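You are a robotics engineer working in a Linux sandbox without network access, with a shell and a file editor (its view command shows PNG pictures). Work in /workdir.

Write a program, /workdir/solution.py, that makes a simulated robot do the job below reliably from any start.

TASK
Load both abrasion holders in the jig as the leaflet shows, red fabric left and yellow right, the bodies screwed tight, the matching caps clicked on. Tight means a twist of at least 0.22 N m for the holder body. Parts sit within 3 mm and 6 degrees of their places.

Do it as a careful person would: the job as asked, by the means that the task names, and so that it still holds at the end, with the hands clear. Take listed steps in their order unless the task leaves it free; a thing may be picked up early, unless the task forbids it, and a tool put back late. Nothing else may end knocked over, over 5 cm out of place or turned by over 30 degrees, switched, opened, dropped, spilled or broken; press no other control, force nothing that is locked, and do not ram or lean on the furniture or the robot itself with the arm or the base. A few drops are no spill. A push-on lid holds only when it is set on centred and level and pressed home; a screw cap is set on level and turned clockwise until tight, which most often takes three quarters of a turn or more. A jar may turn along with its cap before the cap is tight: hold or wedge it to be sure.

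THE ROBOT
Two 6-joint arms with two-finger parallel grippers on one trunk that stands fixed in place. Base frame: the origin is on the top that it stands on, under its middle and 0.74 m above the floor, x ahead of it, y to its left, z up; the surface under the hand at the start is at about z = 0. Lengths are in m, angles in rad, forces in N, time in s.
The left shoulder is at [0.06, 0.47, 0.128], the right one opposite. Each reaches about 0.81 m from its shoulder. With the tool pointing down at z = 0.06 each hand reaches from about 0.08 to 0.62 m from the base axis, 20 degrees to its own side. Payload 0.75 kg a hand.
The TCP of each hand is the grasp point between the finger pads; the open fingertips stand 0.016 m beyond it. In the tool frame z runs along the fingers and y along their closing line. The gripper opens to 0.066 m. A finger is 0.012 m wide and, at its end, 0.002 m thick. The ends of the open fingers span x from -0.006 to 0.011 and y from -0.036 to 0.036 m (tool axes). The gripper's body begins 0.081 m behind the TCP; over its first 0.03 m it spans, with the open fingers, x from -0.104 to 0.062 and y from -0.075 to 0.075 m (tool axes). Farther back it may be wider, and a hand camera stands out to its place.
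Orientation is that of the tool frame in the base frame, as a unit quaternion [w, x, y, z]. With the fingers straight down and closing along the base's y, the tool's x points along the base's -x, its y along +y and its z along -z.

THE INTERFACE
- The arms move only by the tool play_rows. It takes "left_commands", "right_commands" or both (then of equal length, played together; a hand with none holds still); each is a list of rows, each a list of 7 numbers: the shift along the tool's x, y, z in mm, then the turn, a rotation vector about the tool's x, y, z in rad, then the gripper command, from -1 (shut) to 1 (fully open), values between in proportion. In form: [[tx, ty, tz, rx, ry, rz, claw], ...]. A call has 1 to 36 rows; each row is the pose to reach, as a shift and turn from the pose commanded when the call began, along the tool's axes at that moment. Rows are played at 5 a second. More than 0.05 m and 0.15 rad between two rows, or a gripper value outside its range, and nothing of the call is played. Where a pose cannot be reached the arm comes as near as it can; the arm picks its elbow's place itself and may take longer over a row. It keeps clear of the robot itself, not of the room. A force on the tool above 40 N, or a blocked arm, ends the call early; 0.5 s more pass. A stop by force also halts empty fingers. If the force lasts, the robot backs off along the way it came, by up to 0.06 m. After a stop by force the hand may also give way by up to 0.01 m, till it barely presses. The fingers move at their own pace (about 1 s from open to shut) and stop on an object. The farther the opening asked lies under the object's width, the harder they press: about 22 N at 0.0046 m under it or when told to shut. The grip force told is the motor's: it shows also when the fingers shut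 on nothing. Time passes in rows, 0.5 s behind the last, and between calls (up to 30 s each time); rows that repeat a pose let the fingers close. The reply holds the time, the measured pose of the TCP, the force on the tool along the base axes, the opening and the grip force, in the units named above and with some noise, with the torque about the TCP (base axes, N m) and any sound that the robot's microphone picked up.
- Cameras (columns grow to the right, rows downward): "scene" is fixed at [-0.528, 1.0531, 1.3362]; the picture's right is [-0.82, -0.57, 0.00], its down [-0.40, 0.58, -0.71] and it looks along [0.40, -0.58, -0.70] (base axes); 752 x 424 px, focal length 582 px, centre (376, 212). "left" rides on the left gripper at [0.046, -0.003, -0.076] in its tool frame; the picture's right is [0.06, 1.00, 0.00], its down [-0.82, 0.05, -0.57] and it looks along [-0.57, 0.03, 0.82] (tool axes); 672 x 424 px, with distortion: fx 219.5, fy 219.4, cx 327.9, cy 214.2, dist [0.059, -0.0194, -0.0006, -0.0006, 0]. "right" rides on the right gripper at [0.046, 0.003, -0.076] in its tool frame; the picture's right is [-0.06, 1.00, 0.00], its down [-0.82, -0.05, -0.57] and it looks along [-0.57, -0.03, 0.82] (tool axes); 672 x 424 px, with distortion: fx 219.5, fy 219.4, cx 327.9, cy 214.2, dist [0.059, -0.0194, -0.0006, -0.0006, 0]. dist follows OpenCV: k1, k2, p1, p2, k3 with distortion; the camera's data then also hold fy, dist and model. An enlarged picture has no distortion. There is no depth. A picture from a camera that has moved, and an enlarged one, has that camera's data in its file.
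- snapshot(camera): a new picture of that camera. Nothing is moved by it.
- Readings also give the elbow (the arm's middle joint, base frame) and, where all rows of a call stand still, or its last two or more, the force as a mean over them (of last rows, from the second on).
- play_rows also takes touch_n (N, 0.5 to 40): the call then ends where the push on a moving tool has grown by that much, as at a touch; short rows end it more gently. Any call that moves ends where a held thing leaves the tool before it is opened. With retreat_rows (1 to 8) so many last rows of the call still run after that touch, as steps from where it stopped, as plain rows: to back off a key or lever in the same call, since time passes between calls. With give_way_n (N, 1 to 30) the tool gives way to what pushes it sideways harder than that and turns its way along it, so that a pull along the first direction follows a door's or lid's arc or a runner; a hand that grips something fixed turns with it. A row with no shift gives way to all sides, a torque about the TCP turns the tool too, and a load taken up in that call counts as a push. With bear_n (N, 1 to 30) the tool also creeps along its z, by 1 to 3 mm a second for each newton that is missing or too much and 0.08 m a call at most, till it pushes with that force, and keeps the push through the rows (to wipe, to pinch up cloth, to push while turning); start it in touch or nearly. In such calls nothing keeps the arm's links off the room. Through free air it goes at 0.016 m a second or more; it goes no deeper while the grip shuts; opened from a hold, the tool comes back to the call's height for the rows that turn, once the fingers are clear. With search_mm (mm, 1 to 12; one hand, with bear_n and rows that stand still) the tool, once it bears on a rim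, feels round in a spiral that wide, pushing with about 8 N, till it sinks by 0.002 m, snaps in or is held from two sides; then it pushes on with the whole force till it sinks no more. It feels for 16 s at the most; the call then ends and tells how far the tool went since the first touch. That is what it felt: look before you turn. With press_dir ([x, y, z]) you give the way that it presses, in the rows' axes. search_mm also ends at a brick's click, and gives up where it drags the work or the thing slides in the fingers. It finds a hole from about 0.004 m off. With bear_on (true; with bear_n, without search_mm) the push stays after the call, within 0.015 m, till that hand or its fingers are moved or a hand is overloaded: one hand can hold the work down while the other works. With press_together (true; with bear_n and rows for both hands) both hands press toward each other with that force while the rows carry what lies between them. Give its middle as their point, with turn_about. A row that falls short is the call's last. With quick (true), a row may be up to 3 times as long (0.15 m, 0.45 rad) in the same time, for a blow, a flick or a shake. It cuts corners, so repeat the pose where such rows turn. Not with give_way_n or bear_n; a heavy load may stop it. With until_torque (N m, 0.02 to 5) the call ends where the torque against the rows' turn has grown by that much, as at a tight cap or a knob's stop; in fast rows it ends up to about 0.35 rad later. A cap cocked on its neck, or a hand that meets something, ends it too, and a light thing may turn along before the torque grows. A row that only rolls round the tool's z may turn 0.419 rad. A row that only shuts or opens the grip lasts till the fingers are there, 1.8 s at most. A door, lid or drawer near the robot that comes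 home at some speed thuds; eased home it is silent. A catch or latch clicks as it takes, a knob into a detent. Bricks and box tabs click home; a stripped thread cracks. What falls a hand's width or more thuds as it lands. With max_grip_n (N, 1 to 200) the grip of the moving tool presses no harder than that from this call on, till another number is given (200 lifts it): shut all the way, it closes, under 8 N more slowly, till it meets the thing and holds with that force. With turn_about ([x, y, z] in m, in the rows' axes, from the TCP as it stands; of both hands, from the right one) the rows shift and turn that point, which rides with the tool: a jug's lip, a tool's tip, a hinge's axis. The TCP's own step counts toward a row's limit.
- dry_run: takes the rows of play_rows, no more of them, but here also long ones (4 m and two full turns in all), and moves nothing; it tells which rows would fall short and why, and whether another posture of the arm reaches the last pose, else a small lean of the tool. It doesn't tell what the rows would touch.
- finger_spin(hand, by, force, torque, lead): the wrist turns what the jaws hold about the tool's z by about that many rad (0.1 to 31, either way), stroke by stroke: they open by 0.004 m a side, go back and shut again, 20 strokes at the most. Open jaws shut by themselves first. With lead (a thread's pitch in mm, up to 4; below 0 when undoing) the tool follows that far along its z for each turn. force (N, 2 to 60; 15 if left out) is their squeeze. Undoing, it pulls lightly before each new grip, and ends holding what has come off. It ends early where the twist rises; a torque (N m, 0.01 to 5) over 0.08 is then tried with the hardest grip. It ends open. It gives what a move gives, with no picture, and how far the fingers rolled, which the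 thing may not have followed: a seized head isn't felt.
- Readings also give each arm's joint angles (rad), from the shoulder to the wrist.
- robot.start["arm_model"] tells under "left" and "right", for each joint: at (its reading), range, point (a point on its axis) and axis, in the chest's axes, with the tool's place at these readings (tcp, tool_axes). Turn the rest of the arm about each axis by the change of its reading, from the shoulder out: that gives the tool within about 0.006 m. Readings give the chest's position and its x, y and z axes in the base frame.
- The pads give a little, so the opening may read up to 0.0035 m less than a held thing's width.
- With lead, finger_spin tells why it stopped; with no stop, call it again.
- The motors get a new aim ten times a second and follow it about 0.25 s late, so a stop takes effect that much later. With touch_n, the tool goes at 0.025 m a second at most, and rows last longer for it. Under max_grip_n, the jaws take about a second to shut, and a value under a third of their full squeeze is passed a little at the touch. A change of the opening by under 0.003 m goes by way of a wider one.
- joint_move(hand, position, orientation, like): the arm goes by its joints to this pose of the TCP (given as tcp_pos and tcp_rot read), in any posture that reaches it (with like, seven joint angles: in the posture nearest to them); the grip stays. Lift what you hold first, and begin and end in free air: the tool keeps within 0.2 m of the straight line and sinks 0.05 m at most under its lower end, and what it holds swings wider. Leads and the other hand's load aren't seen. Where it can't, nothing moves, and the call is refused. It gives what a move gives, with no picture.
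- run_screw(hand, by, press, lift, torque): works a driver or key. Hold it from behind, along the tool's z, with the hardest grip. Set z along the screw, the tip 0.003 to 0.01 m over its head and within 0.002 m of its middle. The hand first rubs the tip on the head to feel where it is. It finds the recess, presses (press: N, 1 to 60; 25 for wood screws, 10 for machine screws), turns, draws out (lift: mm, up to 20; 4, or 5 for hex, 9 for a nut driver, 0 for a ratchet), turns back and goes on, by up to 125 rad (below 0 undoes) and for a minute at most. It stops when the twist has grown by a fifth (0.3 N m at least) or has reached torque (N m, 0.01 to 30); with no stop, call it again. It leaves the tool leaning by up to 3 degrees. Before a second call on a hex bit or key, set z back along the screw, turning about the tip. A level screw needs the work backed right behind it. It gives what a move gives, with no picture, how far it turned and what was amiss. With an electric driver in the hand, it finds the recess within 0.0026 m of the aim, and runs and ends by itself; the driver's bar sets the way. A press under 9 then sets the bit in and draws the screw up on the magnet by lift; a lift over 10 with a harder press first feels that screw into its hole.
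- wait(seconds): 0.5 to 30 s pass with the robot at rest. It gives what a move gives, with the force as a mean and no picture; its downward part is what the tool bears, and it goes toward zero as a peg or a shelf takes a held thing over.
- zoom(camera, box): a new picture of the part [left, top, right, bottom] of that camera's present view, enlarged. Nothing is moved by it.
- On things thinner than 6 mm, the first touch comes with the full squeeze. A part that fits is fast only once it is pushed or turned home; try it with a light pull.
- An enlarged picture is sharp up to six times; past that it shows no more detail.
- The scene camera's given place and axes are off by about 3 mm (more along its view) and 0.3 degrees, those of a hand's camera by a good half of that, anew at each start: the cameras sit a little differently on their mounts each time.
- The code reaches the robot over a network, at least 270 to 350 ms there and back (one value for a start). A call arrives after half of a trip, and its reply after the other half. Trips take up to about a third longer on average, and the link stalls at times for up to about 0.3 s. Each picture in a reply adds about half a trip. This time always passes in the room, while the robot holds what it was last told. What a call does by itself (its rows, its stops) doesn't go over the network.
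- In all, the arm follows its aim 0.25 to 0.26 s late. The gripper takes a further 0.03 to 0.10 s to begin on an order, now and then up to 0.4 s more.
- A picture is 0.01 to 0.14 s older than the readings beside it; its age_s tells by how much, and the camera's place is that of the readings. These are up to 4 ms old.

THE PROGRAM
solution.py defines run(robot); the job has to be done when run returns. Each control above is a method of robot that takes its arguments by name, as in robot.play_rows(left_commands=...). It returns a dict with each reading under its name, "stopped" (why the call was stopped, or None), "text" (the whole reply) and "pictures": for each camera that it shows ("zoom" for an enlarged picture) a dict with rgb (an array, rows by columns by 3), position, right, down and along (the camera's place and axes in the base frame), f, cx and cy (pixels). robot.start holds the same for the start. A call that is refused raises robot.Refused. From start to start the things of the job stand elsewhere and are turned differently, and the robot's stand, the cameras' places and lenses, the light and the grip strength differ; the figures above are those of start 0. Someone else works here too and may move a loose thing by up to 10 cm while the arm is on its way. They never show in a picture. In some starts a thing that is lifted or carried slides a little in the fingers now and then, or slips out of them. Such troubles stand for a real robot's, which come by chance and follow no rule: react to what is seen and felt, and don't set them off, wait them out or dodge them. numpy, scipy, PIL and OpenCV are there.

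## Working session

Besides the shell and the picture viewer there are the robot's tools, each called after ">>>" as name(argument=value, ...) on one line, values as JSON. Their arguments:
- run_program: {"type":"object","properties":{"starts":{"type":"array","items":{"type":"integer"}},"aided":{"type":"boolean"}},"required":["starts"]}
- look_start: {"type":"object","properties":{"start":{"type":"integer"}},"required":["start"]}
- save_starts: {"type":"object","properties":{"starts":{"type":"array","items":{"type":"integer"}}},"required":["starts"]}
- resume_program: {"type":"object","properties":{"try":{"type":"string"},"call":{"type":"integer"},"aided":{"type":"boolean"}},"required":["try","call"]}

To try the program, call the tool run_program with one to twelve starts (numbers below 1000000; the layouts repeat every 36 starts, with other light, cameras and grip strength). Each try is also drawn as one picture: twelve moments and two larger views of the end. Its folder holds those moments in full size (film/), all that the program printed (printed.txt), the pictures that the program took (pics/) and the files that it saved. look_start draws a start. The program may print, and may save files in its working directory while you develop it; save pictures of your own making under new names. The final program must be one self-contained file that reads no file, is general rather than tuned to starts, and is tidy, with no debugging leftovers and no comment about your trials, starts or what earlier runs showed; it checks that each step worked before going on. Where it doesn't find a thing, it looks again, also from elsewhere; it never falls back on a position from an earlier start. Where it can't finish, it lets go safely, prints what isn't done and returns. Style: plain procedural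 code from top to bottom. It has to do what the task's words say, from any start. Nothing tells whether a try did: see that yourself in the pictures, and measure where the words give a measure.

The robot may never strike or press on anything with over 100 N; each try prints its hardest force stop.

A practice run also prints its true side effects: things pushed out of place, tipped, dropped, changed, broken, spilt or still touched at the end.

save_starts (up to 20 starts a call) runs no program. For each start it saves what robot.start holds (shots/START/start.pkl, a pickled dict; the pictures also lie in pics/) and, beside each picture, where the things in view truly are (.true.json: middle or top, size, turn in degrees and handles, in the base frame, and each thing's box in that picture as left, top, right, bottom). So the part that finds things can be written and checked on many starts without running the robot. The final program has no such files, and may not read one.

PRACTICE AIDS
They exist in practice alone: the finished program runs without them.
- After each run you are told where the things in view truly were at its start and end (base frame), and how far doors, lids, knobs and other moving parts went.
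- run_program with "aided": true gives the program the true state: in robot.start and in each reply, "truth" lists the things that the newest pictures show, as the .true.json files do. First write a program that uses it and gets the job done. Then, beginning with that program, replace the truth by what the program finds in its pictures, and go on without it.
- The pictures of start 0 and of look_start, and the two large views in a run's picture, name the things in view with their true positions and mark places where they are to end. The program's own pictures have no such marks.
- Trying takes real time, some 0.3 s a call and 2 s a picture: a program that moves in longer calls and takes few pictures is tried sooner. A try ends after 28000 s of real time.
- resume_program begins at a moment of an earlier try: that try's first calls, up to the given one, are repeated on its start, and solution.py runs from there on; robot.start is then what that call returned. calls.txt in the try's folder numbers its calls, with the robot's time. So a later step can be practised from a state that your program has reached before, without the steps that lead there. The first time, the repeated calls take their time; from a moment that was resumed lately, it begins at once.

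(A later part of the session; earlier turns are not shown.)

```bash
cd /workdir; cat dev/p3b.py
```

```text
# ---------------------------------------------------------------- gripping and setting down

# How each kind is held: fingertips above its foot, width there, opening to go round it, place along the tool's x.
GRIPS = {kind: SimpleNamespace(tips=tips, width=width, opening=opening, x=x) for kind, (tips, width, opening, x) in {
    "nut": (0.0095, 0.0436, 0.06, 0.004),
    "fabric": (-0.0012, 0.038, 0.054, 0.0045),
    "foam": (-0.0004, 0.038, 0.054, 0.0045),
    "insert": (0.0095, 0.012, 0.028, 0.004),
    "body": (0.005, 0.052, 0.066, 0.001),
    "spindle": (0.068, 0.01, 0.026, 0.003),
    "weight": (0.006, 0.052, 0.066, 0.003),
    "cap": (0.003, 0.018, 0.034, 0.004),
}.items()}
DISCS = ("fabric", "foam")


def tilt(part):
    return np.arccos(np.clip(part.R[2, 2], -1, 1))


def is_leaning(part):
    return tilt(part) > 0.2


def top(part):
    return part.p[2] + part.R[2, 2] * height(part.kind) + radius(part.kind) * np.sin(tilt(part))


def grip_place(part, yaw):
    tips = -0.004 if is_leaning(part) else GRIPS[part.kind].tips
    return part.p + UP * (tips + TIP) - downward(yaw)[:, 0] * GRIPS[part.kind].x


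def hover_place(part, yaw):
    """Where the open hand looks at a part before it grips it."""
    return np.r_[grip_place(part, yaw)[:2], max(top(part) + 0.012, CRUISE) + TIP]


def plan_grip(hand, part, obstacles, rise=0.0, preferred=None):
    """How this hand best gets round a part where it stands: its room and heading, or None if it cannot reach."""
    preferred = bearing(hand, part.p) if preferred is None else preferred
    headings = np.arange(-2.97, 3, np.pi / 18)
    if is_leaning(part):
        headings = np.arctan2(part.R[1, 2], part.R[0, 2]) + np.arange(-1, 2) * np.pi
    plans = []
    for yaw in headings:
        if can_stand(hand, hover_place(part, yaw) + UP * rise, yaw):
            room = clearance(obstacles, grip_place(part, yaw), yaw, GRIPS[part.kind].opening, None, GRIPS[part.kind].width)
            shunned = sum(abs(yaw - failed) < 0.5 for failed in getattr(part, "failed_headings", ()))
            plans.append(SimpleNamespace(hand=hand, yaw=yaw, room=room,
                                         merit=min(room, 0.012) - 0.002 * abs(yaw - preferred) - 0.005 * shunned))
    return max(plans, key=lambda plan: plan.merit, default=None)


def in_tool(part, p, R):
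    return placed(part.kind, (part.p - p) @ R, R.T @ part.R)


def load_pose(hand):
    p, R = pose(hand)
    return placed(hand.held.kind, p + R @ hand.held.p, R @ hand.held.R)


def locate(job, view, part):
    """Find where exactly a part is, from close above it. Returns how far that is from where it was thought to be."""
    if part.kind == "spindle":
        seen = fit_part(view, part, np.array([0.001, 0.001, 0, 0.02, 0.02, 0]), 0.003, floor=0.03)
    elif part.place == "rack":
        seen = disc_on_rack([view], part.name, part.pedestal)
        loose = 0.06 if is_leaning(seen) else 0
        seen = fit_part(view, seen, np.array([0.004, 0.004, 0.0005 + loose / 60, loose, loose, 0]), 0.003)
    else:
        seen = fit_standing(view, placed(part.kind, part.p), 0.009)
    note('   seen', view.index, part.name, seen.support, (seen.p - part.p) * 1000, seen.R[:, 2])  #dbg
    if seen.support < 0.45:
        job.doubts.append(view)
        raise Trouble(f"the {part.name} is not where it was")
    shift = np.linalg.norm(seen.p - part.p) + 0.03 * np.linalg.norm(seen.R[:, 2] - part.R[:, 2])
    part.p, part.R = seen.p, seen.R
    return shift


def check_grip(hand, kind):
    if not -0.0038 < hand.width - GRIPS[kind].width < 0.0015:
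        raise Trouble(f"the {hand.name} hand does not hold the {kind}")


def pick(job, hand, part):
    """Look at a part from above, grip it and lift it."""
    make_way(job, hand)
    hand.trim, hand.opening = np.zeros(3), GRIPS[part.kind].opening
    for attempt in range(3):
        plan = plan_grip(hand, part, posts(job, part))
        if plan is None:
            raise Trouble(f"the {part.name} is out of reach")
        yaw = plan.yaw
        note('pick', hand.name, part.name, part.p * 1000, 'yaw', yaw, 'room', plan.room * 1000, 't', hand.reply['t'])  #dbg
        part.failed_headings = [*getattr(part, "failed_headings", ()), yaw]
        travel(job, hand, hover_place(part, yaw), yaw)
        view = look_at_jig(job, hand)
        if locate(job, view, part) < 0.007:
            break
        part.failed_headings.pop()
    if job.wary:
        check_surroundings(job, view, part.p)
    if is_leaning(part):
        yaw += wrap(np.arctan2(part.R[1, 2], part.R[0, 2]) - yaw, np.pi)
    goal, R = grip_place(part, yaw), downward(yaw)
    near = goal + UP * (0.028 if part.kind == "spindle" else 0.006)
    over = np.r_[goal[:2], max(near[2], top(part) + TIP + 0.008)]
    if over[2] > near[2] + 0.001:
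        settle(hand, over, R, 0.002, 3, aims_for(hand, line(*aimed_pose(hand), over + UP * 0.008, R, 0.015)))
    settle(hand, near, R, 0.0012, 4, aims_for(hand, line(*aimed_pose(hand), near + UP * 0.008, R, 0.012)))
    on_mat = part.kind in DISCS and part.place == "mat"
    move(hand, goal - UP * 0.0015 * on_mat, R, 0.008)
    note('   lower', (pose(hand)[0] - goal) * 1000)  #dbg
    if pose(hand)[0][2] > goal[2] + 0.003:
        raise Trouble(f"the fingers do not get round the {part.name}")
    set_opening(hand, 0.0)
    note('   gripped', part.name, hand.width * 1000, hand.reply[hand.name + '_grip_force'], (pose(hand)[0] - goal) * 1000)  #dbg
    check_grip(hand, part.kind)
    hand.load, hand.held, part.place = part, in_tool(part, *pose(hand)), "hand"
    hand.held.p[1] = 0
    move(hand, goal + UP * (0.032 if part.kind == "spindle" else 0.025), R, 0.008)
    check_grip(hand, part.kind)
    part.failed_headings = []


def measure_load(hand):
    """Find how the part sits in the fingers. It may have slid since it was gripped."""
    check_grip(hand, hand.held.kind)
    expected, kind = load_pose(hand), hand.held.kind
    view = look_closely(hand, expected.p + expected.R[:, 2] * height(kind) / 2, np.hypot(radius(kind), height(kind) / 3))
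    p, R = pose(hand)
    options = dict(axes=R[:, [0, 2, 1]], pivot=p + R[:, 2] * TIP)
    spin = 0.06 if kind == "nut" else 0
    close = fit_part(view, expected, np.array([0.0015, 0.0006, 0.0003, 0.01, spin, 0.015]), 0.002, **options)
    loose = fit_part(view, expected, np.array([0.005, 0.005, 0.0003, 0.01, spin, 0.08]), 0.008, **options)
    seen = loose if loose.support > close.support + 0.08 else close
    note('   held', view.index, kind, close.support, close.x * 1000, loose.support, loose.x * 1000)  #dbg
    if seen.support < 0.35:
        return False
    hand.held = in_tool(seen, p, R)
    return True


def tool_for(hand, foot, yaw):
    """The tool's pose that stands the held part upright with its foot there."""
    R = downward(yaw)
    lean = np.cross(R @ hand.held.R[:, 2], UP)
    if 0.02 < np.linalg.norm(lean) < 0.2:
        R = turn(lean) @ R
    return foot - R @ hand.held.p, R


def let_go(hand, place):
    """Open the fingers and rise clear of the part."""
    part = hand.load
    at = load_pose(hand)
    part.p, part.R, part.place = at.p, at.R, place
    hand.load = None
    set_opening(hand, GRIPS[part.kind].opening)
    p, R = aimed_pose(hand)
    clear = np.r_[p[:2], min(max(top(part) + 0.016, CRUISE) + TIP, ceiling(hand, p) + 0.01)]
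    move(hand, clear, downward(heading(R)), 0.012)


def set_down(job, hand, spot, yaw):
    """Stand the held part on the mat."""
    part = hand.load
    note('set down', hand.name, part.name, spot * 1000, 'yaw', yaw, 't', hand.reply['t'])  #dbg
    p, R = tool_for(hand, spot, yaw)
    travel(job, hand, np.r_[p[:2], CRUISE + load_size(hand)[1]], yaw)
    view = look_at_jig(job, hand)
    if job.wary:
        check_surroundings(job, view, spot)
    measure_load(hand)
    p, R = tool_for(hand, spot, yaw)
    p[2] = load_size(hand)[1]
    settle(hand, p + UP * 0.008, R, 0.002, 3, aims_for(hand, line(*aimed_pose(hand), p + UP * 0.016, R, 0.012)))
    move(hand, p - UP * 0.0025, R, 0.006)
    note('   down', (pose(hand)[0] - p) * 1000)  #dbg
    let_go(hand, "mat")
    part.p[2], part.R = 0.0, turn(UP * np.arctan2(part.R[1, 0], part.R[0, 0]))


def plan_stopover(job, part, giver, takers, obstacles):
    """A free spot on the mat where the giver can set the part down and one of the takers can grip it again."""
    now = posts(job, part)
    best = None
    spots = [np.array([x, y, 0.0]) for x in np.arange(0.08, 0.36, 0.0125) for y in np.arange(-0.3, 0.301, 0.0125)]
    gaps = [(np.linalg.norm(now[:, :2] - spot[:2], axis=1) - now[:, 2]).min() - radius(part.kind) for spot in spots]
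    for taker in takers:
        usable = [(min(gap, 0.035) - 0.03 * np.linalg.norm(spot - job.jig), spot) for gap, spot in zip(gaps, spots)
                  if gap > 0.006 and min(ceiling(giver, spot), ceiling(taker, spot)) > CRUISE + 0.035]
        for _, spot in sorted(usable, key=lambda entry: -entry[0])[:40:2]:
            there = placed(part.kind, spot)
            give, take = plan_grip(giver, there, now, 0.012), plan_grip(taker, there, obstacles)
            if give and take and (best is None or min(give.merit, take.merit) > best.merit + 0.001):
                best = SimpleNamespace(spot=spot, yaw=give.yaw, merit=min(give.merit, take.merit),
                                       room=min(give.room, take.room))
            if best and best.merit > 0.01:
                return best
    if best is None or best.room < -0.002:
        raise Trouble(f"there is no free spot for the {part.name}")
    return best


def fetch(job, part, takers):
    """Get the part into one of the takers' hands, by way of the mat if need be. Returns that hand."""
    for _ in range(4):
        plans = [plan for plan in (plan_grip(hand, part, posts(job, part)) for hand in job.hands) if plan]
        if not plans or max(plan.room for plan in plans) < -0.005:
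            raise Trouble(f"the {part.name} cannot be gripped where it is")
        hand = max(plans, key=lambda plan: plan.merit + 0.008 * (plan.hand in takers)
                   + 0.01 * min(ceiling(plan.hand, part.p), 0.2)).hand
        pick(job, hand, part)
        if hand in takers and not is_leaning(load_pose(hand)):
            return hand
        stopover = plan_stopover(job, part, hand, takers, posts(job, part))
        set_down(job, hand, stopover.spot, stopover.yaw)
    raise Trouble(f"the {part.name} does not get to a hand that reaches the jig")


# ---------------------------------------------------------------- building a holder

# Height of each kind's foot when it is set in, and of the rim or tip that it has to pass on the way there.
SEATS = {"nut": (0.008, 0.0123), "fabric": (0.0105, 0.022), "foam": (0.0125, 0.022), "insert": (0.0162, 0.022),
         "body": (0.021, 0.0345), "spindle": (0.038, 0.0575), "weight": (0.092, 0.13), "cap": (0.12, 0.13)}
BODY_TIGHT = 0.0165             # the body's foot when it is screwed home
TIGHT = 0.34                    # twist that the body is given, N m


def plan_seating(job, hand, holder, kind):
    """How this hand best sets a part of this kind into the holder, or None if it cannot reach."""
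    seat, entry = SEATS[kind]
    part = placed(kind, np.r_[holder.axis, entry if kind in DISCS else seat])
    obstacles = posts(job)
    obstacles = obstacles[np.linalg.norm(obstacles[:, :2] - holder.axis, axis=1) > 0.045]
    rise = entry + 0.016 - part.p[2] + grip_place(part, 0)[2] - hover_place(part, 0)[2]
    return plan_grip(hand, part, obstacles, max(rise, 0.004), -0.8 * holder.side)


def nut_heading(hand, yaw):
    """The heading nearest to yaw at which a held nut's flats match the pocket's."""
    if hand.held.kind != "nut":
        return yaw
    axes = downward(yaw) @ hand.held.R
    return yaw - wrap(np.arctan2(axes[1, 0], axes[0, 0]), np.pi / 3)


def line_up(job, hand, foot, yaw):
    """Bring the held part to rest with its foot there, checked in pictures. Returns the heading."""
    for attempt in range(3):
        look_at_jig(job, hand)
        if not measure_load(hand):
            raise Trouble(f"the {hand.load.name} does not show in the fingers as it should")
        if attempt and np.linalg.norm((load_pose(hand).p - foot)[:2]) < 0.0006 + 0.0002 * attempt:
            break
        yaw = nut_heading(hand, yaw)
        settle(hand, *tool_for(hand, foot, yaw), 0.0006, point=hand.held.p)
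    note('   lined up', (load_pose(hand).p - foot) * 1000)  #dbg
    return yaw


def press_to(hand, foot, yaw, tolerance):
    """Lower the held part gently until its foot is there. Returns whether it got there."""
    for beyond in (0.0025, 0.005):
        move(hand, *tool_for(hand, foot - UP * beyond, yaw), 0.006)
        note('   pressed', (load_pose(hand).p - foot) * 1000, np.array(hand.reply[hand.name + '_force']))  #dbg
        if load_pose(hand).p[2] < foot[2] + tolerance:
            return True
    return False


def set_in(job, hand, holder):
    """Set the held part into its holder and let go of it once it is seated."""
    kind = hand.load.kind
    seat, entry = SEATS[kind]
    yaw = nut_heading(hand, plan_seating(job, hand, holder, kind).yaw)
    note('set in', hand.name, hand.load.name, holder.side, 'yaw', yaw, 't', hand.reply['t'])  #dbg
    travel(job, hand, tool_for(hand, np.r_[holder.axis, entry + 0.016], yaw)[0], yaw)
    for shift in ((0, 0), (0, 0), (1, 0), (-1, 0), (0, 1), (0, -1)):
        axis = holder.axis + np.array(shift) * 0.0012
        yaw = line_up(job, hand, np.r_[axis, entry + 0.004], yaw)
        if kind in DISCS:
            rest = entry + max(TIP - hand.held.p[2], 0)
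            move(hand, *tool_for(hand, np.r_[axis, rest], yaw), 0.006)
            note('   over the nut', (load_pose(hand).p - np.r_[axis, entry]) * 1000)  #dbg
            break
        if kind == "body":
            settle(hand, *tool_for(hand, np.r_[axis, seat + 0.005], yaw), 0.0006, point=hand.held.p)
        hand.heard = ""
        entered = entry - seat < 0.008 or kind == "body" or press_to(hand, np.r_[axis, entry - 0.005], yaw, 0.002)
        if entered and press_to(hand, np.r_[axis, seat], yaw, 0.002):
            break
        move(hand, *tool_for(hand, np.r_[axis, entry + 0.012], yaw), 0.008)
    else:
        raise Trouble(f"the {hand.load.name} does not go in")
    if kind == "cap":
        for beyond in (0.004, 0.006, 0.008, 0.011):
            if "snap" not in hand.heard:
                move(hand, *tool_for(hand, np.r_[axis, seat - beyond], yaw), 0.006)
    let_go(hand, "jig")


def feel_height(hand, axis, level):
    """Press the closed fingertips lightly on something that should reach up to level. Returns their height."""
    R = downward(heading(aimed_pose(hand)[1]))
    p = np.r_[axis, level + TIP] - R[:, 0] * 0.0045
    set_opening(hand, 0.0)
    settle(hand, p + UP * 0.012, R, 0.002, 3, aims_for(hand, line(*aimed_pose(hand), p + UP * 0.02, R, 0.012)))
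    move(hand, p - UP * 0.0035, R, 0.005)
    reached = pose(hand)[0][2] - TIP
    move(hand, np.r_[p[:2], max(level + 0.016, CRUISE) + TIP], R, 0.012)
    return reached


def roll(hand, by, step, **options):
    """Turn the tool clockwise, as seen from above, by its last joint alone. Returns why it was stopped, or None."""
    change, count = np.r_[np.zeros(5), -by], int(np.ceil(abs(by) / step)) or 1
    hand.aim = hand.aim + change
    commands = [hand.command + change * (i + 1) / count for i in range(count)]
    return play(hand, commands + commands[-1:], **options)


def screw_tight(job, hand, holder):
    """Screw the body down, stroke by stroke, until its twist is well above what is asked."""
    grip, turned, tight = np.r_[holder.axis, 0.025 + TIP], 0.0, False
    hand.opening = OPEN
    move(hand, grip + UP * 0.03, aimed_pose(hand)[1], 0.012)
    for _ in range(7):
        roll(hand, hand.aim[5] - 2.5, 0.14)
        R = downward(heading(aimed_pose(hand)[1]))
        settle(hand, grip, R, 0.0007, 5, aims_for(hand, line(*aimed_pose(hand), grip + UP * 0.008, R, 0.012)))
        set_opening(hand, 0.0)
        check_grip(hand, "body")
        move(hand, grip - UP * 0.002, R)
        begun = hand.q[5]
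        stopped = roll(hand, 4.8, 0.14, until_torque=0.15)
        turned += begun - hand.q[5]
        note('   stroke', turned, stopped, hand.torque, (pose(hand)[0] - grip) * 1000)  #dbg
        if stopped:
            twists = []  #dbg
            for _ in range(14):
                roll(hand, 0.02, 0.02)
                twists.append(hand.torque)  #dbg
                tight = hand.torque > TIGHT + 0.06
                if tight:
                    break
            note('   twist', np.array(twists))  #dbg
            roll(hand, hand.command[5] - hand.q[5], 0.1)
        set_opening(hand, OPEN)
        if tight:
            break
    move(hand, np.r_[holder.axis, 0.075 + TIP], aimed_pose(hand)[1], 0.012)
    roll(hand, hand.aim[5] - (-0.8 * holder.side - bearing(hand, grip)), 0.14)
    if not tight:
        raise Trouble("the body does not get tight")


def inspect(job, hand, holder, part):
    """Check in a picture that the part sits in its place, and learn where exactly the next one has to go."""
    seat = BODY_TIGHT if part.kind == "body" else SEATS[part.kind][0]
    view = look_at_jig(job, hand)
    hidden = dict(others=holder.parts, floor=0.0123)
    expected = placed(part.kind, np.r_[holder.axis, seat])
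    spin = 0.04 if part.kind == "nut" else 0
    seen = fit_part(view, expected, np.array([0.001, 0.001, 0, 0, 0, spin]), 0.002, **hidden)
    free = fit_part(view, expected, np.array([0.003, 0.003, 0.003, 0.05, 0.05, spin]), 0.004, **hidden)
    note('   inspect', view.index, part.name, seen.support, seen.x * 1000, free.support, free.x * 1000)  #dbg
    note('   truth', [(t['name'], t['centre'][:2], t['foot_top_z'], t['tilt']) for t in getattr(hand.robot, 'truth', []) if np.hypot(*(np.array(t['centre'][:2]) - holder.axis)) < 0.035 and abs(t['foot_top_z'][0] - seat) < 0.012 and part.name.split()[-1] in t['name']])  #dbg
    part.p, part.R = seen.p, seen.R
    if part.kind in ("nut", "body"):
        holder.axis = seen.p[:2]
    if part.kind in ("spindle", "weight"):
        spindle = part if part.kind == "spindle" else holder.parts[-1]
        view = look_closely(hand, spindle.p + UP * 0.085, 0.015)
        others = [other for other in (*holder.parts, part) if other is not spindle]
        seen = fit_part(view, spindle, np.array([0.002, 0.002, 0, 0, 0, 0]), 0.003, others, floor=0.11)
        note('   spindle top', view.index, seen.support, seen.x * 1000)  #dbg
        if seen.support > 0.4:
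            holder.axis = seen.p[:2]


def install(job, holder, name):
    """Put the next part into the holder."""
    candidates = [part for part in job.parts if part.name == name and part.place != "jig"]
    if not candidates:
        raise Trouble(f"no {name} was found")
    part = max(candidates, key=lambda part: part.p[1] * holder.side)
    takers = [hand for hand in job.hands if plan_seating(job, hand, holder, part.kind)]
    if not takers:
        raise Trouble("the jig is out of reach")
    hand = fetch(job, part, takers)
    set_in(job, hand, holder)
    if part.kind in DISCS:
        level = SEATS[part.kind][0] + height(part.kind)
        felt = feel_height(hand, holder.axis, level)
        note('   felt', (felt - level) * 1000)  #dbg
    if part.kind == "body":
        screw_tight(job, hand, holder)
    inspect(job, hand, holder, part)
    holder.parts.append(part)


def clear_the_jig(job):
    """Move aside any weight or cap that the gripper would not get at once the spindles stand in the holders."""
    for part in [part for part in job.parts if part.place == "mat"]:
        later = np.concatenate([posts(job, part)] + [[[*holder.axis, 0.011, 0.136], [*holder.axis, 0.028, 0.116]]
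                                                     for holder in job.holders])
        plans = [plan for plan in (plan_grip(hand, part, later) for hand in job.hands) if plan]
        if all(plan.room < 0.002 for plan in plans):
            hand = fetch(job, part, job.hands)
            stopover = plan_stopover(job, part, hand, [hand], later)
            set_down(job, hand, stopover.spot, stopover.yaw)


def make_safe(job):
    """After a mishap: stand what is still held on the mat, or open the fingers, and rise."""
    hand = job.working
    if hand is None:
        return
    part, job.wary = hand.load, False
    if part is not None and hand.width > GRIPS[part.kind].width - 0.005:
        stopover = plan_stopover(job, part, hand, [hand], posts(job, part))
        set_down(job, hand, stopover.spot, stopover.yaw)
        return
    hand.load = None
    p, R = pose(hand)
    set_opening(hand, min(max(hand.opening, hand.width + 0.012), OPEN))
    move(hand, np.r_[p[:2], min(p[2] + 0.05, max(ceiling(hand, p), p[2]))], downward(heading(R)), 0.012)


def persist(job, step, *arguments):
    """Do a step; if it goes wrong, search the table anew and try again."""
    for attempt in range(4):
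        job.wary = attempt < 2
        try:
            return step(job, *arguments)
        except Trouble as trouble:
            note('!! trouble', trouble)  #dbg
            if attempt == 3:
                raise
            make_safe(job)
            survey(job, job.doubts)
            job.doubts = []


def new_job(robot):
    job = SimpleNamespace(hands=[new_hand(robot, name) for name in ("left", "right")], jig=None, leaflet=None,
                          parts=[], holders=[], working=None, doubts=[], wary=True)
    for side, colour in ((1, "red"), (-1, "yellow")):
        names = ["nut", colour + " fabric", "foam", "insert", "body", "spindle", "weight", colour + " cap"]
        job.holders.append(SimpleNamespace(side=side, colour=colour, names=names, parts=[], axis=None))
    return job


def get_ready(job):
    for hand in job.hands:
        anchor(hand)
        move(hand, np.array([0.27, 0.42 * hand.side, 0.2]), downward(0), 0.04)
    find_jig(job)
    for holder in job.holders:
        holder.axis = job.jig[:2] + [0, POCKET * holder.side]
    views = []
    for hand in sorted(job.hands, key=lambda hand: hand is not job.working):
        views += calibrate(job, hand)
    survey(job, views)


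def run(robot):
    robot = Counting(robot)  #dbg
    job = new_job(robot)
    if RESUME: job = restore(robot, RESUME)  #dbg
    try:
        if not RESUME:  #dbg-if
            get_ready(job)
        for step in range(8):
            if step > STOP: break  #dbg
            if step == 5:
                persist(job, clear_the_jig)
            for holder in job.holders:
                if len(holder.parts) > step: continue  #dbg
                checkpoint(job, holder.names[step])  #dbg
                persist(job, install, holder, holder.names[step])
        for hand in job.hands:
            park(job, hand)
    except (Trouble, robot.Refused) as trouble:
        print("Stopped:", trouble)
    finally:  #dbg
        print('t', robot.t, [len(h.parts) for h in job.holders], [t[11:75] for t in TEXT if t.startswith('!!')][:6]); dump(robot)  #dbg
```

```bash
cd /workdir; cat dev/p3a.py; cat dev/dbg.py dev/build.py
```

```text
# ---------------------------------------------------------------- keeping clear

CRUISE = 0.05                   # fingertips and loads cross the table at least this high, over any loose part


def posts(job, without=None):
    """Everything that stands on the table as upright cylinders: rows of x, y, radius and top."""
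    rows = [[*trunk(job), 0.06, 0.04], [*(trunk(job) - [0.01, 0]), 0.035, 0.6]]
    for hand in job.hands:
        rows += [[*shoulder(hand), r, top] for r, top in ((0.105, 0.02), (0.07, 0.09), (0.05, 0.15))]
    for y in np.linspace(-0.085, 0.085, 18):
        rows += [[*(job.jig[:2] + [x, y]), 0.01, 0.0123] for x in (-0.04, -0.017, 0.006, 0.03)]
    rows += [[*(job.jig[:2] + [0, y]), 0.014, 0.007] for y in (-0.106, 0.106)]
    rows += [[*(job.jig[:2] + [RACK, y]), 0.02, RACK_TOP] for y in np.linspace(-0.17, 0.17, 30)]
    rows += [[*(job.jig[:2] + [RACK, y]), PEDESTAL_RADIUS, PEDESTAL_TOP] for y in PEDESTALS]
    rows += [[*(job.jig[:2] + [RACK, y]), 0.012, 0.026] for y in SOCKETS]
    if job.leaflet is not None:
        face = leaflet_points(job.leaflet, *np.meshgrid(np.linspace(-1, 1, 28), np.linspace(0, 1, 12)))
        rows += [[x + 0.007, y, 0.011, z + 0.012] for x, y, z in face.reshape(-1, 3)]
    for part in job.parts:
        if part.place != "hand" and part is not without:
            for r, up in tiers(part):
                x, y, z = part.p + part.R[:, 2] * up
                rows.append([x, y, r, z + r * np.hypot(*part.R[:2, 2])])
    return np.array(rows)


def clearance(obstacles, p, yaw, opening, load=None, shut=0.0):
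    """Least distance of the downward gripper, and of its load (radius, depth under the TCP), from the posts.

    The fingers take up the room between the openings shut and opening.
    """
    x, y = ((obstacles[:, :2] - p[:2]) @ downward(yaw)[:2, :2]).T
    y, rise = np.abs(y), obstacles[:, 3] - (p[2] - TIP)
    fingers = (0.0, np.clip(0.002 + 0.45 * rise, 0.002, 0.04), np.clip(0.011 + 0.3 * rise, 0.011, 0.04), shut / 2,
               np.clip(opening / 2 + 0.003 + 0.42 * rise, opening / 2 + 0.003, 0.075))
    gaps = []
    for level, back, front, inner, outer in (fingers, (0.088, 0.104, 0.065, 0.0, 0.075)):
        aside = np.hypot(np.clip(x, -back, front) - x, np.clip(y, inner, outer) - y)
        gaps.append(np.maximum(aside - obstacles[:, 2], level - rise))
    if load is not None:
        gaps.append(np.maximum(np.hypot(x, y) - load[0] - obstacles[:, 2], p[2] - load[1] - obstacles[:, 3]))
    return np.min(gaps)


def load_size(hand):
    if hand.load is None:
        return None
    held = hand.held
    return radius(held.kind) + 0.005, max(held.p[2] + radius(held.kind) * np.hypot(*held.R[:2, 2]), TIP)


def plan_route(job, hand, p, yaw):
    """Stations (place, heading) that lead over the obstacles to above p, as low as is safe."""
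    start, R = aimed_pose(hand)
    obstacles, load = posts(job), load_size(hand)
    hubs = [np.array([x, y * hand.side, 0]) for x, y in ((0.27, 0.25), (0.2, 0.15), (0.33, 0.38), (0.2, 0.3), (0.3, 0.1))]
    detours = [[(hub, heading(R) + (yaw - heading(R)) * share)] for share in (0.5, 0, 1) for hub in hubs]
    best = (-0.008, None)
    for via in [[]] + detours:
        corners = [(start, heading(R)), *via, (p, yaw)]
        stations = [(a + (b - a) * s, u + (v - u) * s) for (a, u), (b, v) in zip(corners, corners[1:])
                    for s in np.linspace(0, 1, int(max(np.linalg.norm((b - a)[:2]) / 0.027, abs(v - u) / 0.125)) + 2)]
        if not all(can_stand(hand, at * [1, 1, 0], u) for at, u in stations):
            continue
        ends = np.array([min(np.linalg.norm((at - end)[:2]) for end in (start, p)) for at, _ in stations])
        for level in np.arange(max(min(start[2], p[2]), CRUISE + (load[1] if load else TIP)), 0.28, 0.01):
            route = [(np.r_[at[:2], min(level, ceiling(hand, at) + 0.003)], u) for at, u in stations]
            gaps = np.array([clearance(obstacles, at, u, hand.opening, load) for at, u in route])
            spare = (gaps - np.minimum(0.006 + 0.3 * ends, 0.022)).min()
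            if spare >= 0:
                return route
            if spare > best[0] + 0.001:
                best = (spare, route)
    note('   tight route', best[0] * 1000)  #dbg
    if best[1] is None:
        raise Trouble(f"the {hand.name} arm finds no free way")
    return best[1]


def travel(job, hand, p, yaw, exact=True):
    """Rise, cross over the obstacles and come down to p."""
    make_way(job, hand)
    anchor(hand)
    route = plan_route(job, hand, p, yaw)
    poses = [aimed_pose(hand)]
    for i, (at, u) in enumerate(route):
        # What is higher than the route at either end sinks to it, or rises from it, on a slope.
        high = max(poses[0][0][2] - 0.015 * i, p[2] - 0.015 * (len(route) - 1 - i))
        at = np.r_[at[:2], max(at[2], min(high, ceiling(hand, at)))]
        poses += line(*poses[-1], at, downward(u), 0.018 if i == 0 else 0.04)
        if i in (0, len(route) - 1):
            poses.append(poses[-1])
    poses += line(*poses[-1], p + UP * 0.008 * (poses[-1][0][2] > p[2] + 0.008), downward(yaw), 0.025)
    aims = aims_for(hand, poses[1:])
    if exact:
        settle(hand, p, downward(yaw), 0.003, 3, aims)
    else:
        drive(hand, aims + aims[-1:] * 2)


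def park(job, hand):
    hand.trim, job.working = np.zeros(3), hand
    travel(job, hand, np.array([0.27, 0.42 * hand.side, 0.17]), -0.3 * hand.side, exact=False)
    job.working = None


def make_way(job, hand):
    """Only one arm at a time is over the middle of the table."""
    if job.working is not None and job.working is not hand:
        park(job, job.working)
    job.working = hand


# ---------------------------------------------------------------- calibrating and searching

def find_jig(job):
    for x, y in ((0.27, 0.1), (0.2, 0.18), (0.33, 0.2)):
        for hand in job.hands:
            move(hand, np.array([x, y * hand.side, 0.22]), downward(0), 0.04)
            job.jig = spot_jig(look(hand))
            if job.jig is not None:
                job.working = hand
                return
            move(hand, np.array([0.27, 0.42 * hand.side, 0.2]), downward(0), 0.04)
    raise Trouble("the jig was not found")


def calibrate(job, hand):
    """Look at the jig from several poses and fit the arm's calibration to what is seen."""
    make_way(job, hand)
    mounted, views = False, []
    for x, y, z, yaw in ((0, 0.09, 0.15, 0), (0, 0.07, 0.075, 0), (0, 0.05, 0.075, -1.4), (-0.02, 0.14, 0.12, -1.3),
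                         (0, 0.12, 0.22, 0.3), (-0.06, 0.08, 0.12, -0.6), (0, 0.1, 0.12, 0.6), (0, 0.16, 0.18, -1.0)):
        p = job.jig + [x, y * hand.side, z]
        while p[2] > ceiling(hand, p) - 0.02:
            p[1] += 0.01 * hand.side
        move(hand, p, downward(yaw * hand.side), 0.04)
        view = look(hand)
        mounted = mounted or calibrate_mount(hand, view)
        view.p, view.R = camera_pose(hand, view.q)
        seen = fit_jig(view, job.jig, (8, 5, 3, 2), np.array([0.01] * 3 + [0.03] * 3)) if len(hand.views) > 1 else None
        seen = seen or rough_jig_fit(view, job.jig)
        views.append(view)
        if seen is not None:
            hand.views.append(seen)
            recalibrate(hand)
        if mounted and len(hand.views) >= 5:
            break
    if len(hand.views) < 3:
        raise Trouble(f"the {hand.name} camera does not make out the jig")
    for view in views:
        (view.p, view.R), view.tool = camera_pose(hand, view.q), true_pose(hand, view.q)
    return [views[0], views[-1]]


def survey_views(job, hand, places):
    views = []
    hand.trim, hand.opening = np.zeros(3), 0.0
    for x, y, z, yaw in places:
        p = np.array([x, y * hand.side, z])
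        p[2] = min(z, ceiling(hand, p) - 0.005)
        if job.leaflet is None:
            make_way(job, hand)
            move(hand, p, downward(yaw * hand.side), 0.04)
        else:
            travel(job, hand, p, yaw * hand.side, exact=False)
        views.append(look(hand))
    return views


# Poses (x, y, z, heading) from which the left camera searches its half of the table; the right one mirrors them.
SURVEYS = ([(0.08, 0.22, 0.27, 0), (0.2, 0.24, 0.27, -0.6), (0.3, 0.28, 0.27, 0), (0.43, 0.28, 0.27, 0)],
           [(0.36, 0.1, 0.2, -0.8), (0.2, 0.08, 0.2, -1.5), (0.1, 0.25, 0.2, -1.6), (0.22, 0.36, 0.2, 1.2),
            (0.36, 0.36, 0.2, 1.0), (0.42, 0.25, 0.22, -1.0)])


def survey(job, views=()):
    """Find all parts that are not in the jig yet, looking from more places if some are missing."""
    views, found = list(views), []
    job.parts = [part for part in job.parts if part.place in ("jig", "rack")]
    done = [part for part in job.parts if part.place == "jig"]
    wanted = [name for holder in job.holders for name in holder.names[len(holder.parts):]]
    searched = 0
    for places in SURVEYS:
        for hand in sorted(job.hands, key=lambda hand: hand is not job.working):
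            views += survey_views(job, hand, places)
        if job.leaflet is None:
            job.leaflet = find_leaflet(views, job.jig)
        job.parts = done + rack_parts(job, views, wanted)
        loose = list(wanted)
        for part in job.parts[len(done):]:
            if part.name in loose:
                loose.remove(part.name)
        for view in views[searched:]:
            found += sightings(job, view, set(loose) & set(LOOKS), view.p, 0.06 + 1.05 * view.p[2])
        searched = len(views)
        job.parts += tally(found, loose)
        note('survey', len(job.parts), [(p.name, *(p.p[:2] * 1000).astype(int).tolist(), round(float(getattr(p, 'votes', 0)), 1)) for p in job.parts if p.place == 'mat'])  #dbg
        if len(job.parts) >= len(done) + len(wanted):
            break


def look_at_jig(job, hand):
    """A picture whose pose, and with it the arm's, is set right by the jig if that is near."""
    view = look(hand)
    if np.linalg.norm((view.tool[0] - job.jig)[:2]) < 0.2:
        covered = cover(view, part_shapes([part for part in job.parts if part.place != "hand"] + view.load))
        seen = fit_jig(view, job.jig, (4, 2, 2), np.array([0.001] * 3 + [0.003] * 3), covered=covered)
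        if seen is not None:
            tip = view.tool[0] + view.tool[1][:, 2] * TIP
            change = seen.p + seen.R @ view.R.T @ (tip - view.p) - tip
            hand.trim = hand.trim + change
            view.p, view.tool = view.p + change, pose(hand)
            note('   trim', hand.trim * 1000)  #dbg
    return view


def check_surroundings(job, view, middle):
    """Make sure that nothing has been put down near middle since the table was searched."""
    on_mat = [part for part in job.parts if part.place == "mat"]
    names = [part.name for part in on_mat]
    for seen in tally(sightings(job, view, set(names), middle, 0.12), names):
        if seen.score > 0.6 and all(np.linalg.norm((seen.p - part.p)[:2]) > 0.012 + 0.5 * radius(part.kind)
                                    for part in job.parts):
            note('   surprise', view.index, seen.name, seen.p * 1000, seen.score)  #dbg
            raise Trouble(f"a {seen.name} has been moved")
import copy, os  #dbg
class Counting:  #dbg
    def __init__(s, r, n=0): s.r, s.n, s.start, s.Refused, s.t = r, n, r.start, r.Refused, 0  #dbg
    def __getattr__(s, k):  #dbg
        def f(**a):  #dbg
            s.n += 1; r = getattr(s.r, k)(**a); s.t = r.get('t', s.t); s.last = r  #dbg
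            if 'truth' in r and r['truth']: s.truth = r['truth']  #dbg
            return r  #dbg
        return f  #dbg
def checkpoint(job, label):  #dbg
    robot = job.hands[0].robot; note('== checkpoint', robot.n, label, 't', robot.t)  #dbg
    for h in job.hands: h.robot = None  #dbg
    pickle.dump(job, open(f'ck{robot.n}.pkl', 'wb')); dump(robot, False)  #dbg
    for h in job.hands: h.robot = robot  #dbg
def restore(robot, path):  #dbg
    job = pickle.load(open(path, 'rb')); robot.n = int(path.split('ck')[-1][:-4])  #dbg
    for h in job.hands: h.robot = robot  #dbg
    return job  #dbg
"""build.py [final] [RESUME=path] [STOP=n]"""
import sys,re
src=''.join(open('/workdir/dev/'+f).read() for f in('p1.py','dbg.py','p2a.py','p2b.py','p2c.py','p3a.py','p3b.py'))
opt=dict(a.split('=') for a in sys.argv[1:] if '=' in a)
if 'final' in sys.argv:
    out=[]; dedent=None
    for l in src.split('\n'):
        ind=len(l)-len(l.lstrip())
        if dedent is not None and l.strip():
            if ind>dedent: l=l[4:]
            else: dedent=None
        if l.endswith('#dbg-if'): dedent=ind; continue
        if not l.endswith('#dbg'): out.append(l)
    src='\n'.join(out)
else:
    src+=f"RESUME = {opt.get('RESUME')!r}\nSTOP = {opt.get('STOP',9)}\n"
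open(opt.get('OUT','/workdir/solution.py'),'w').write(src); compile(src,'s','exec'); print(len(src.split('\n')),'lines')
```

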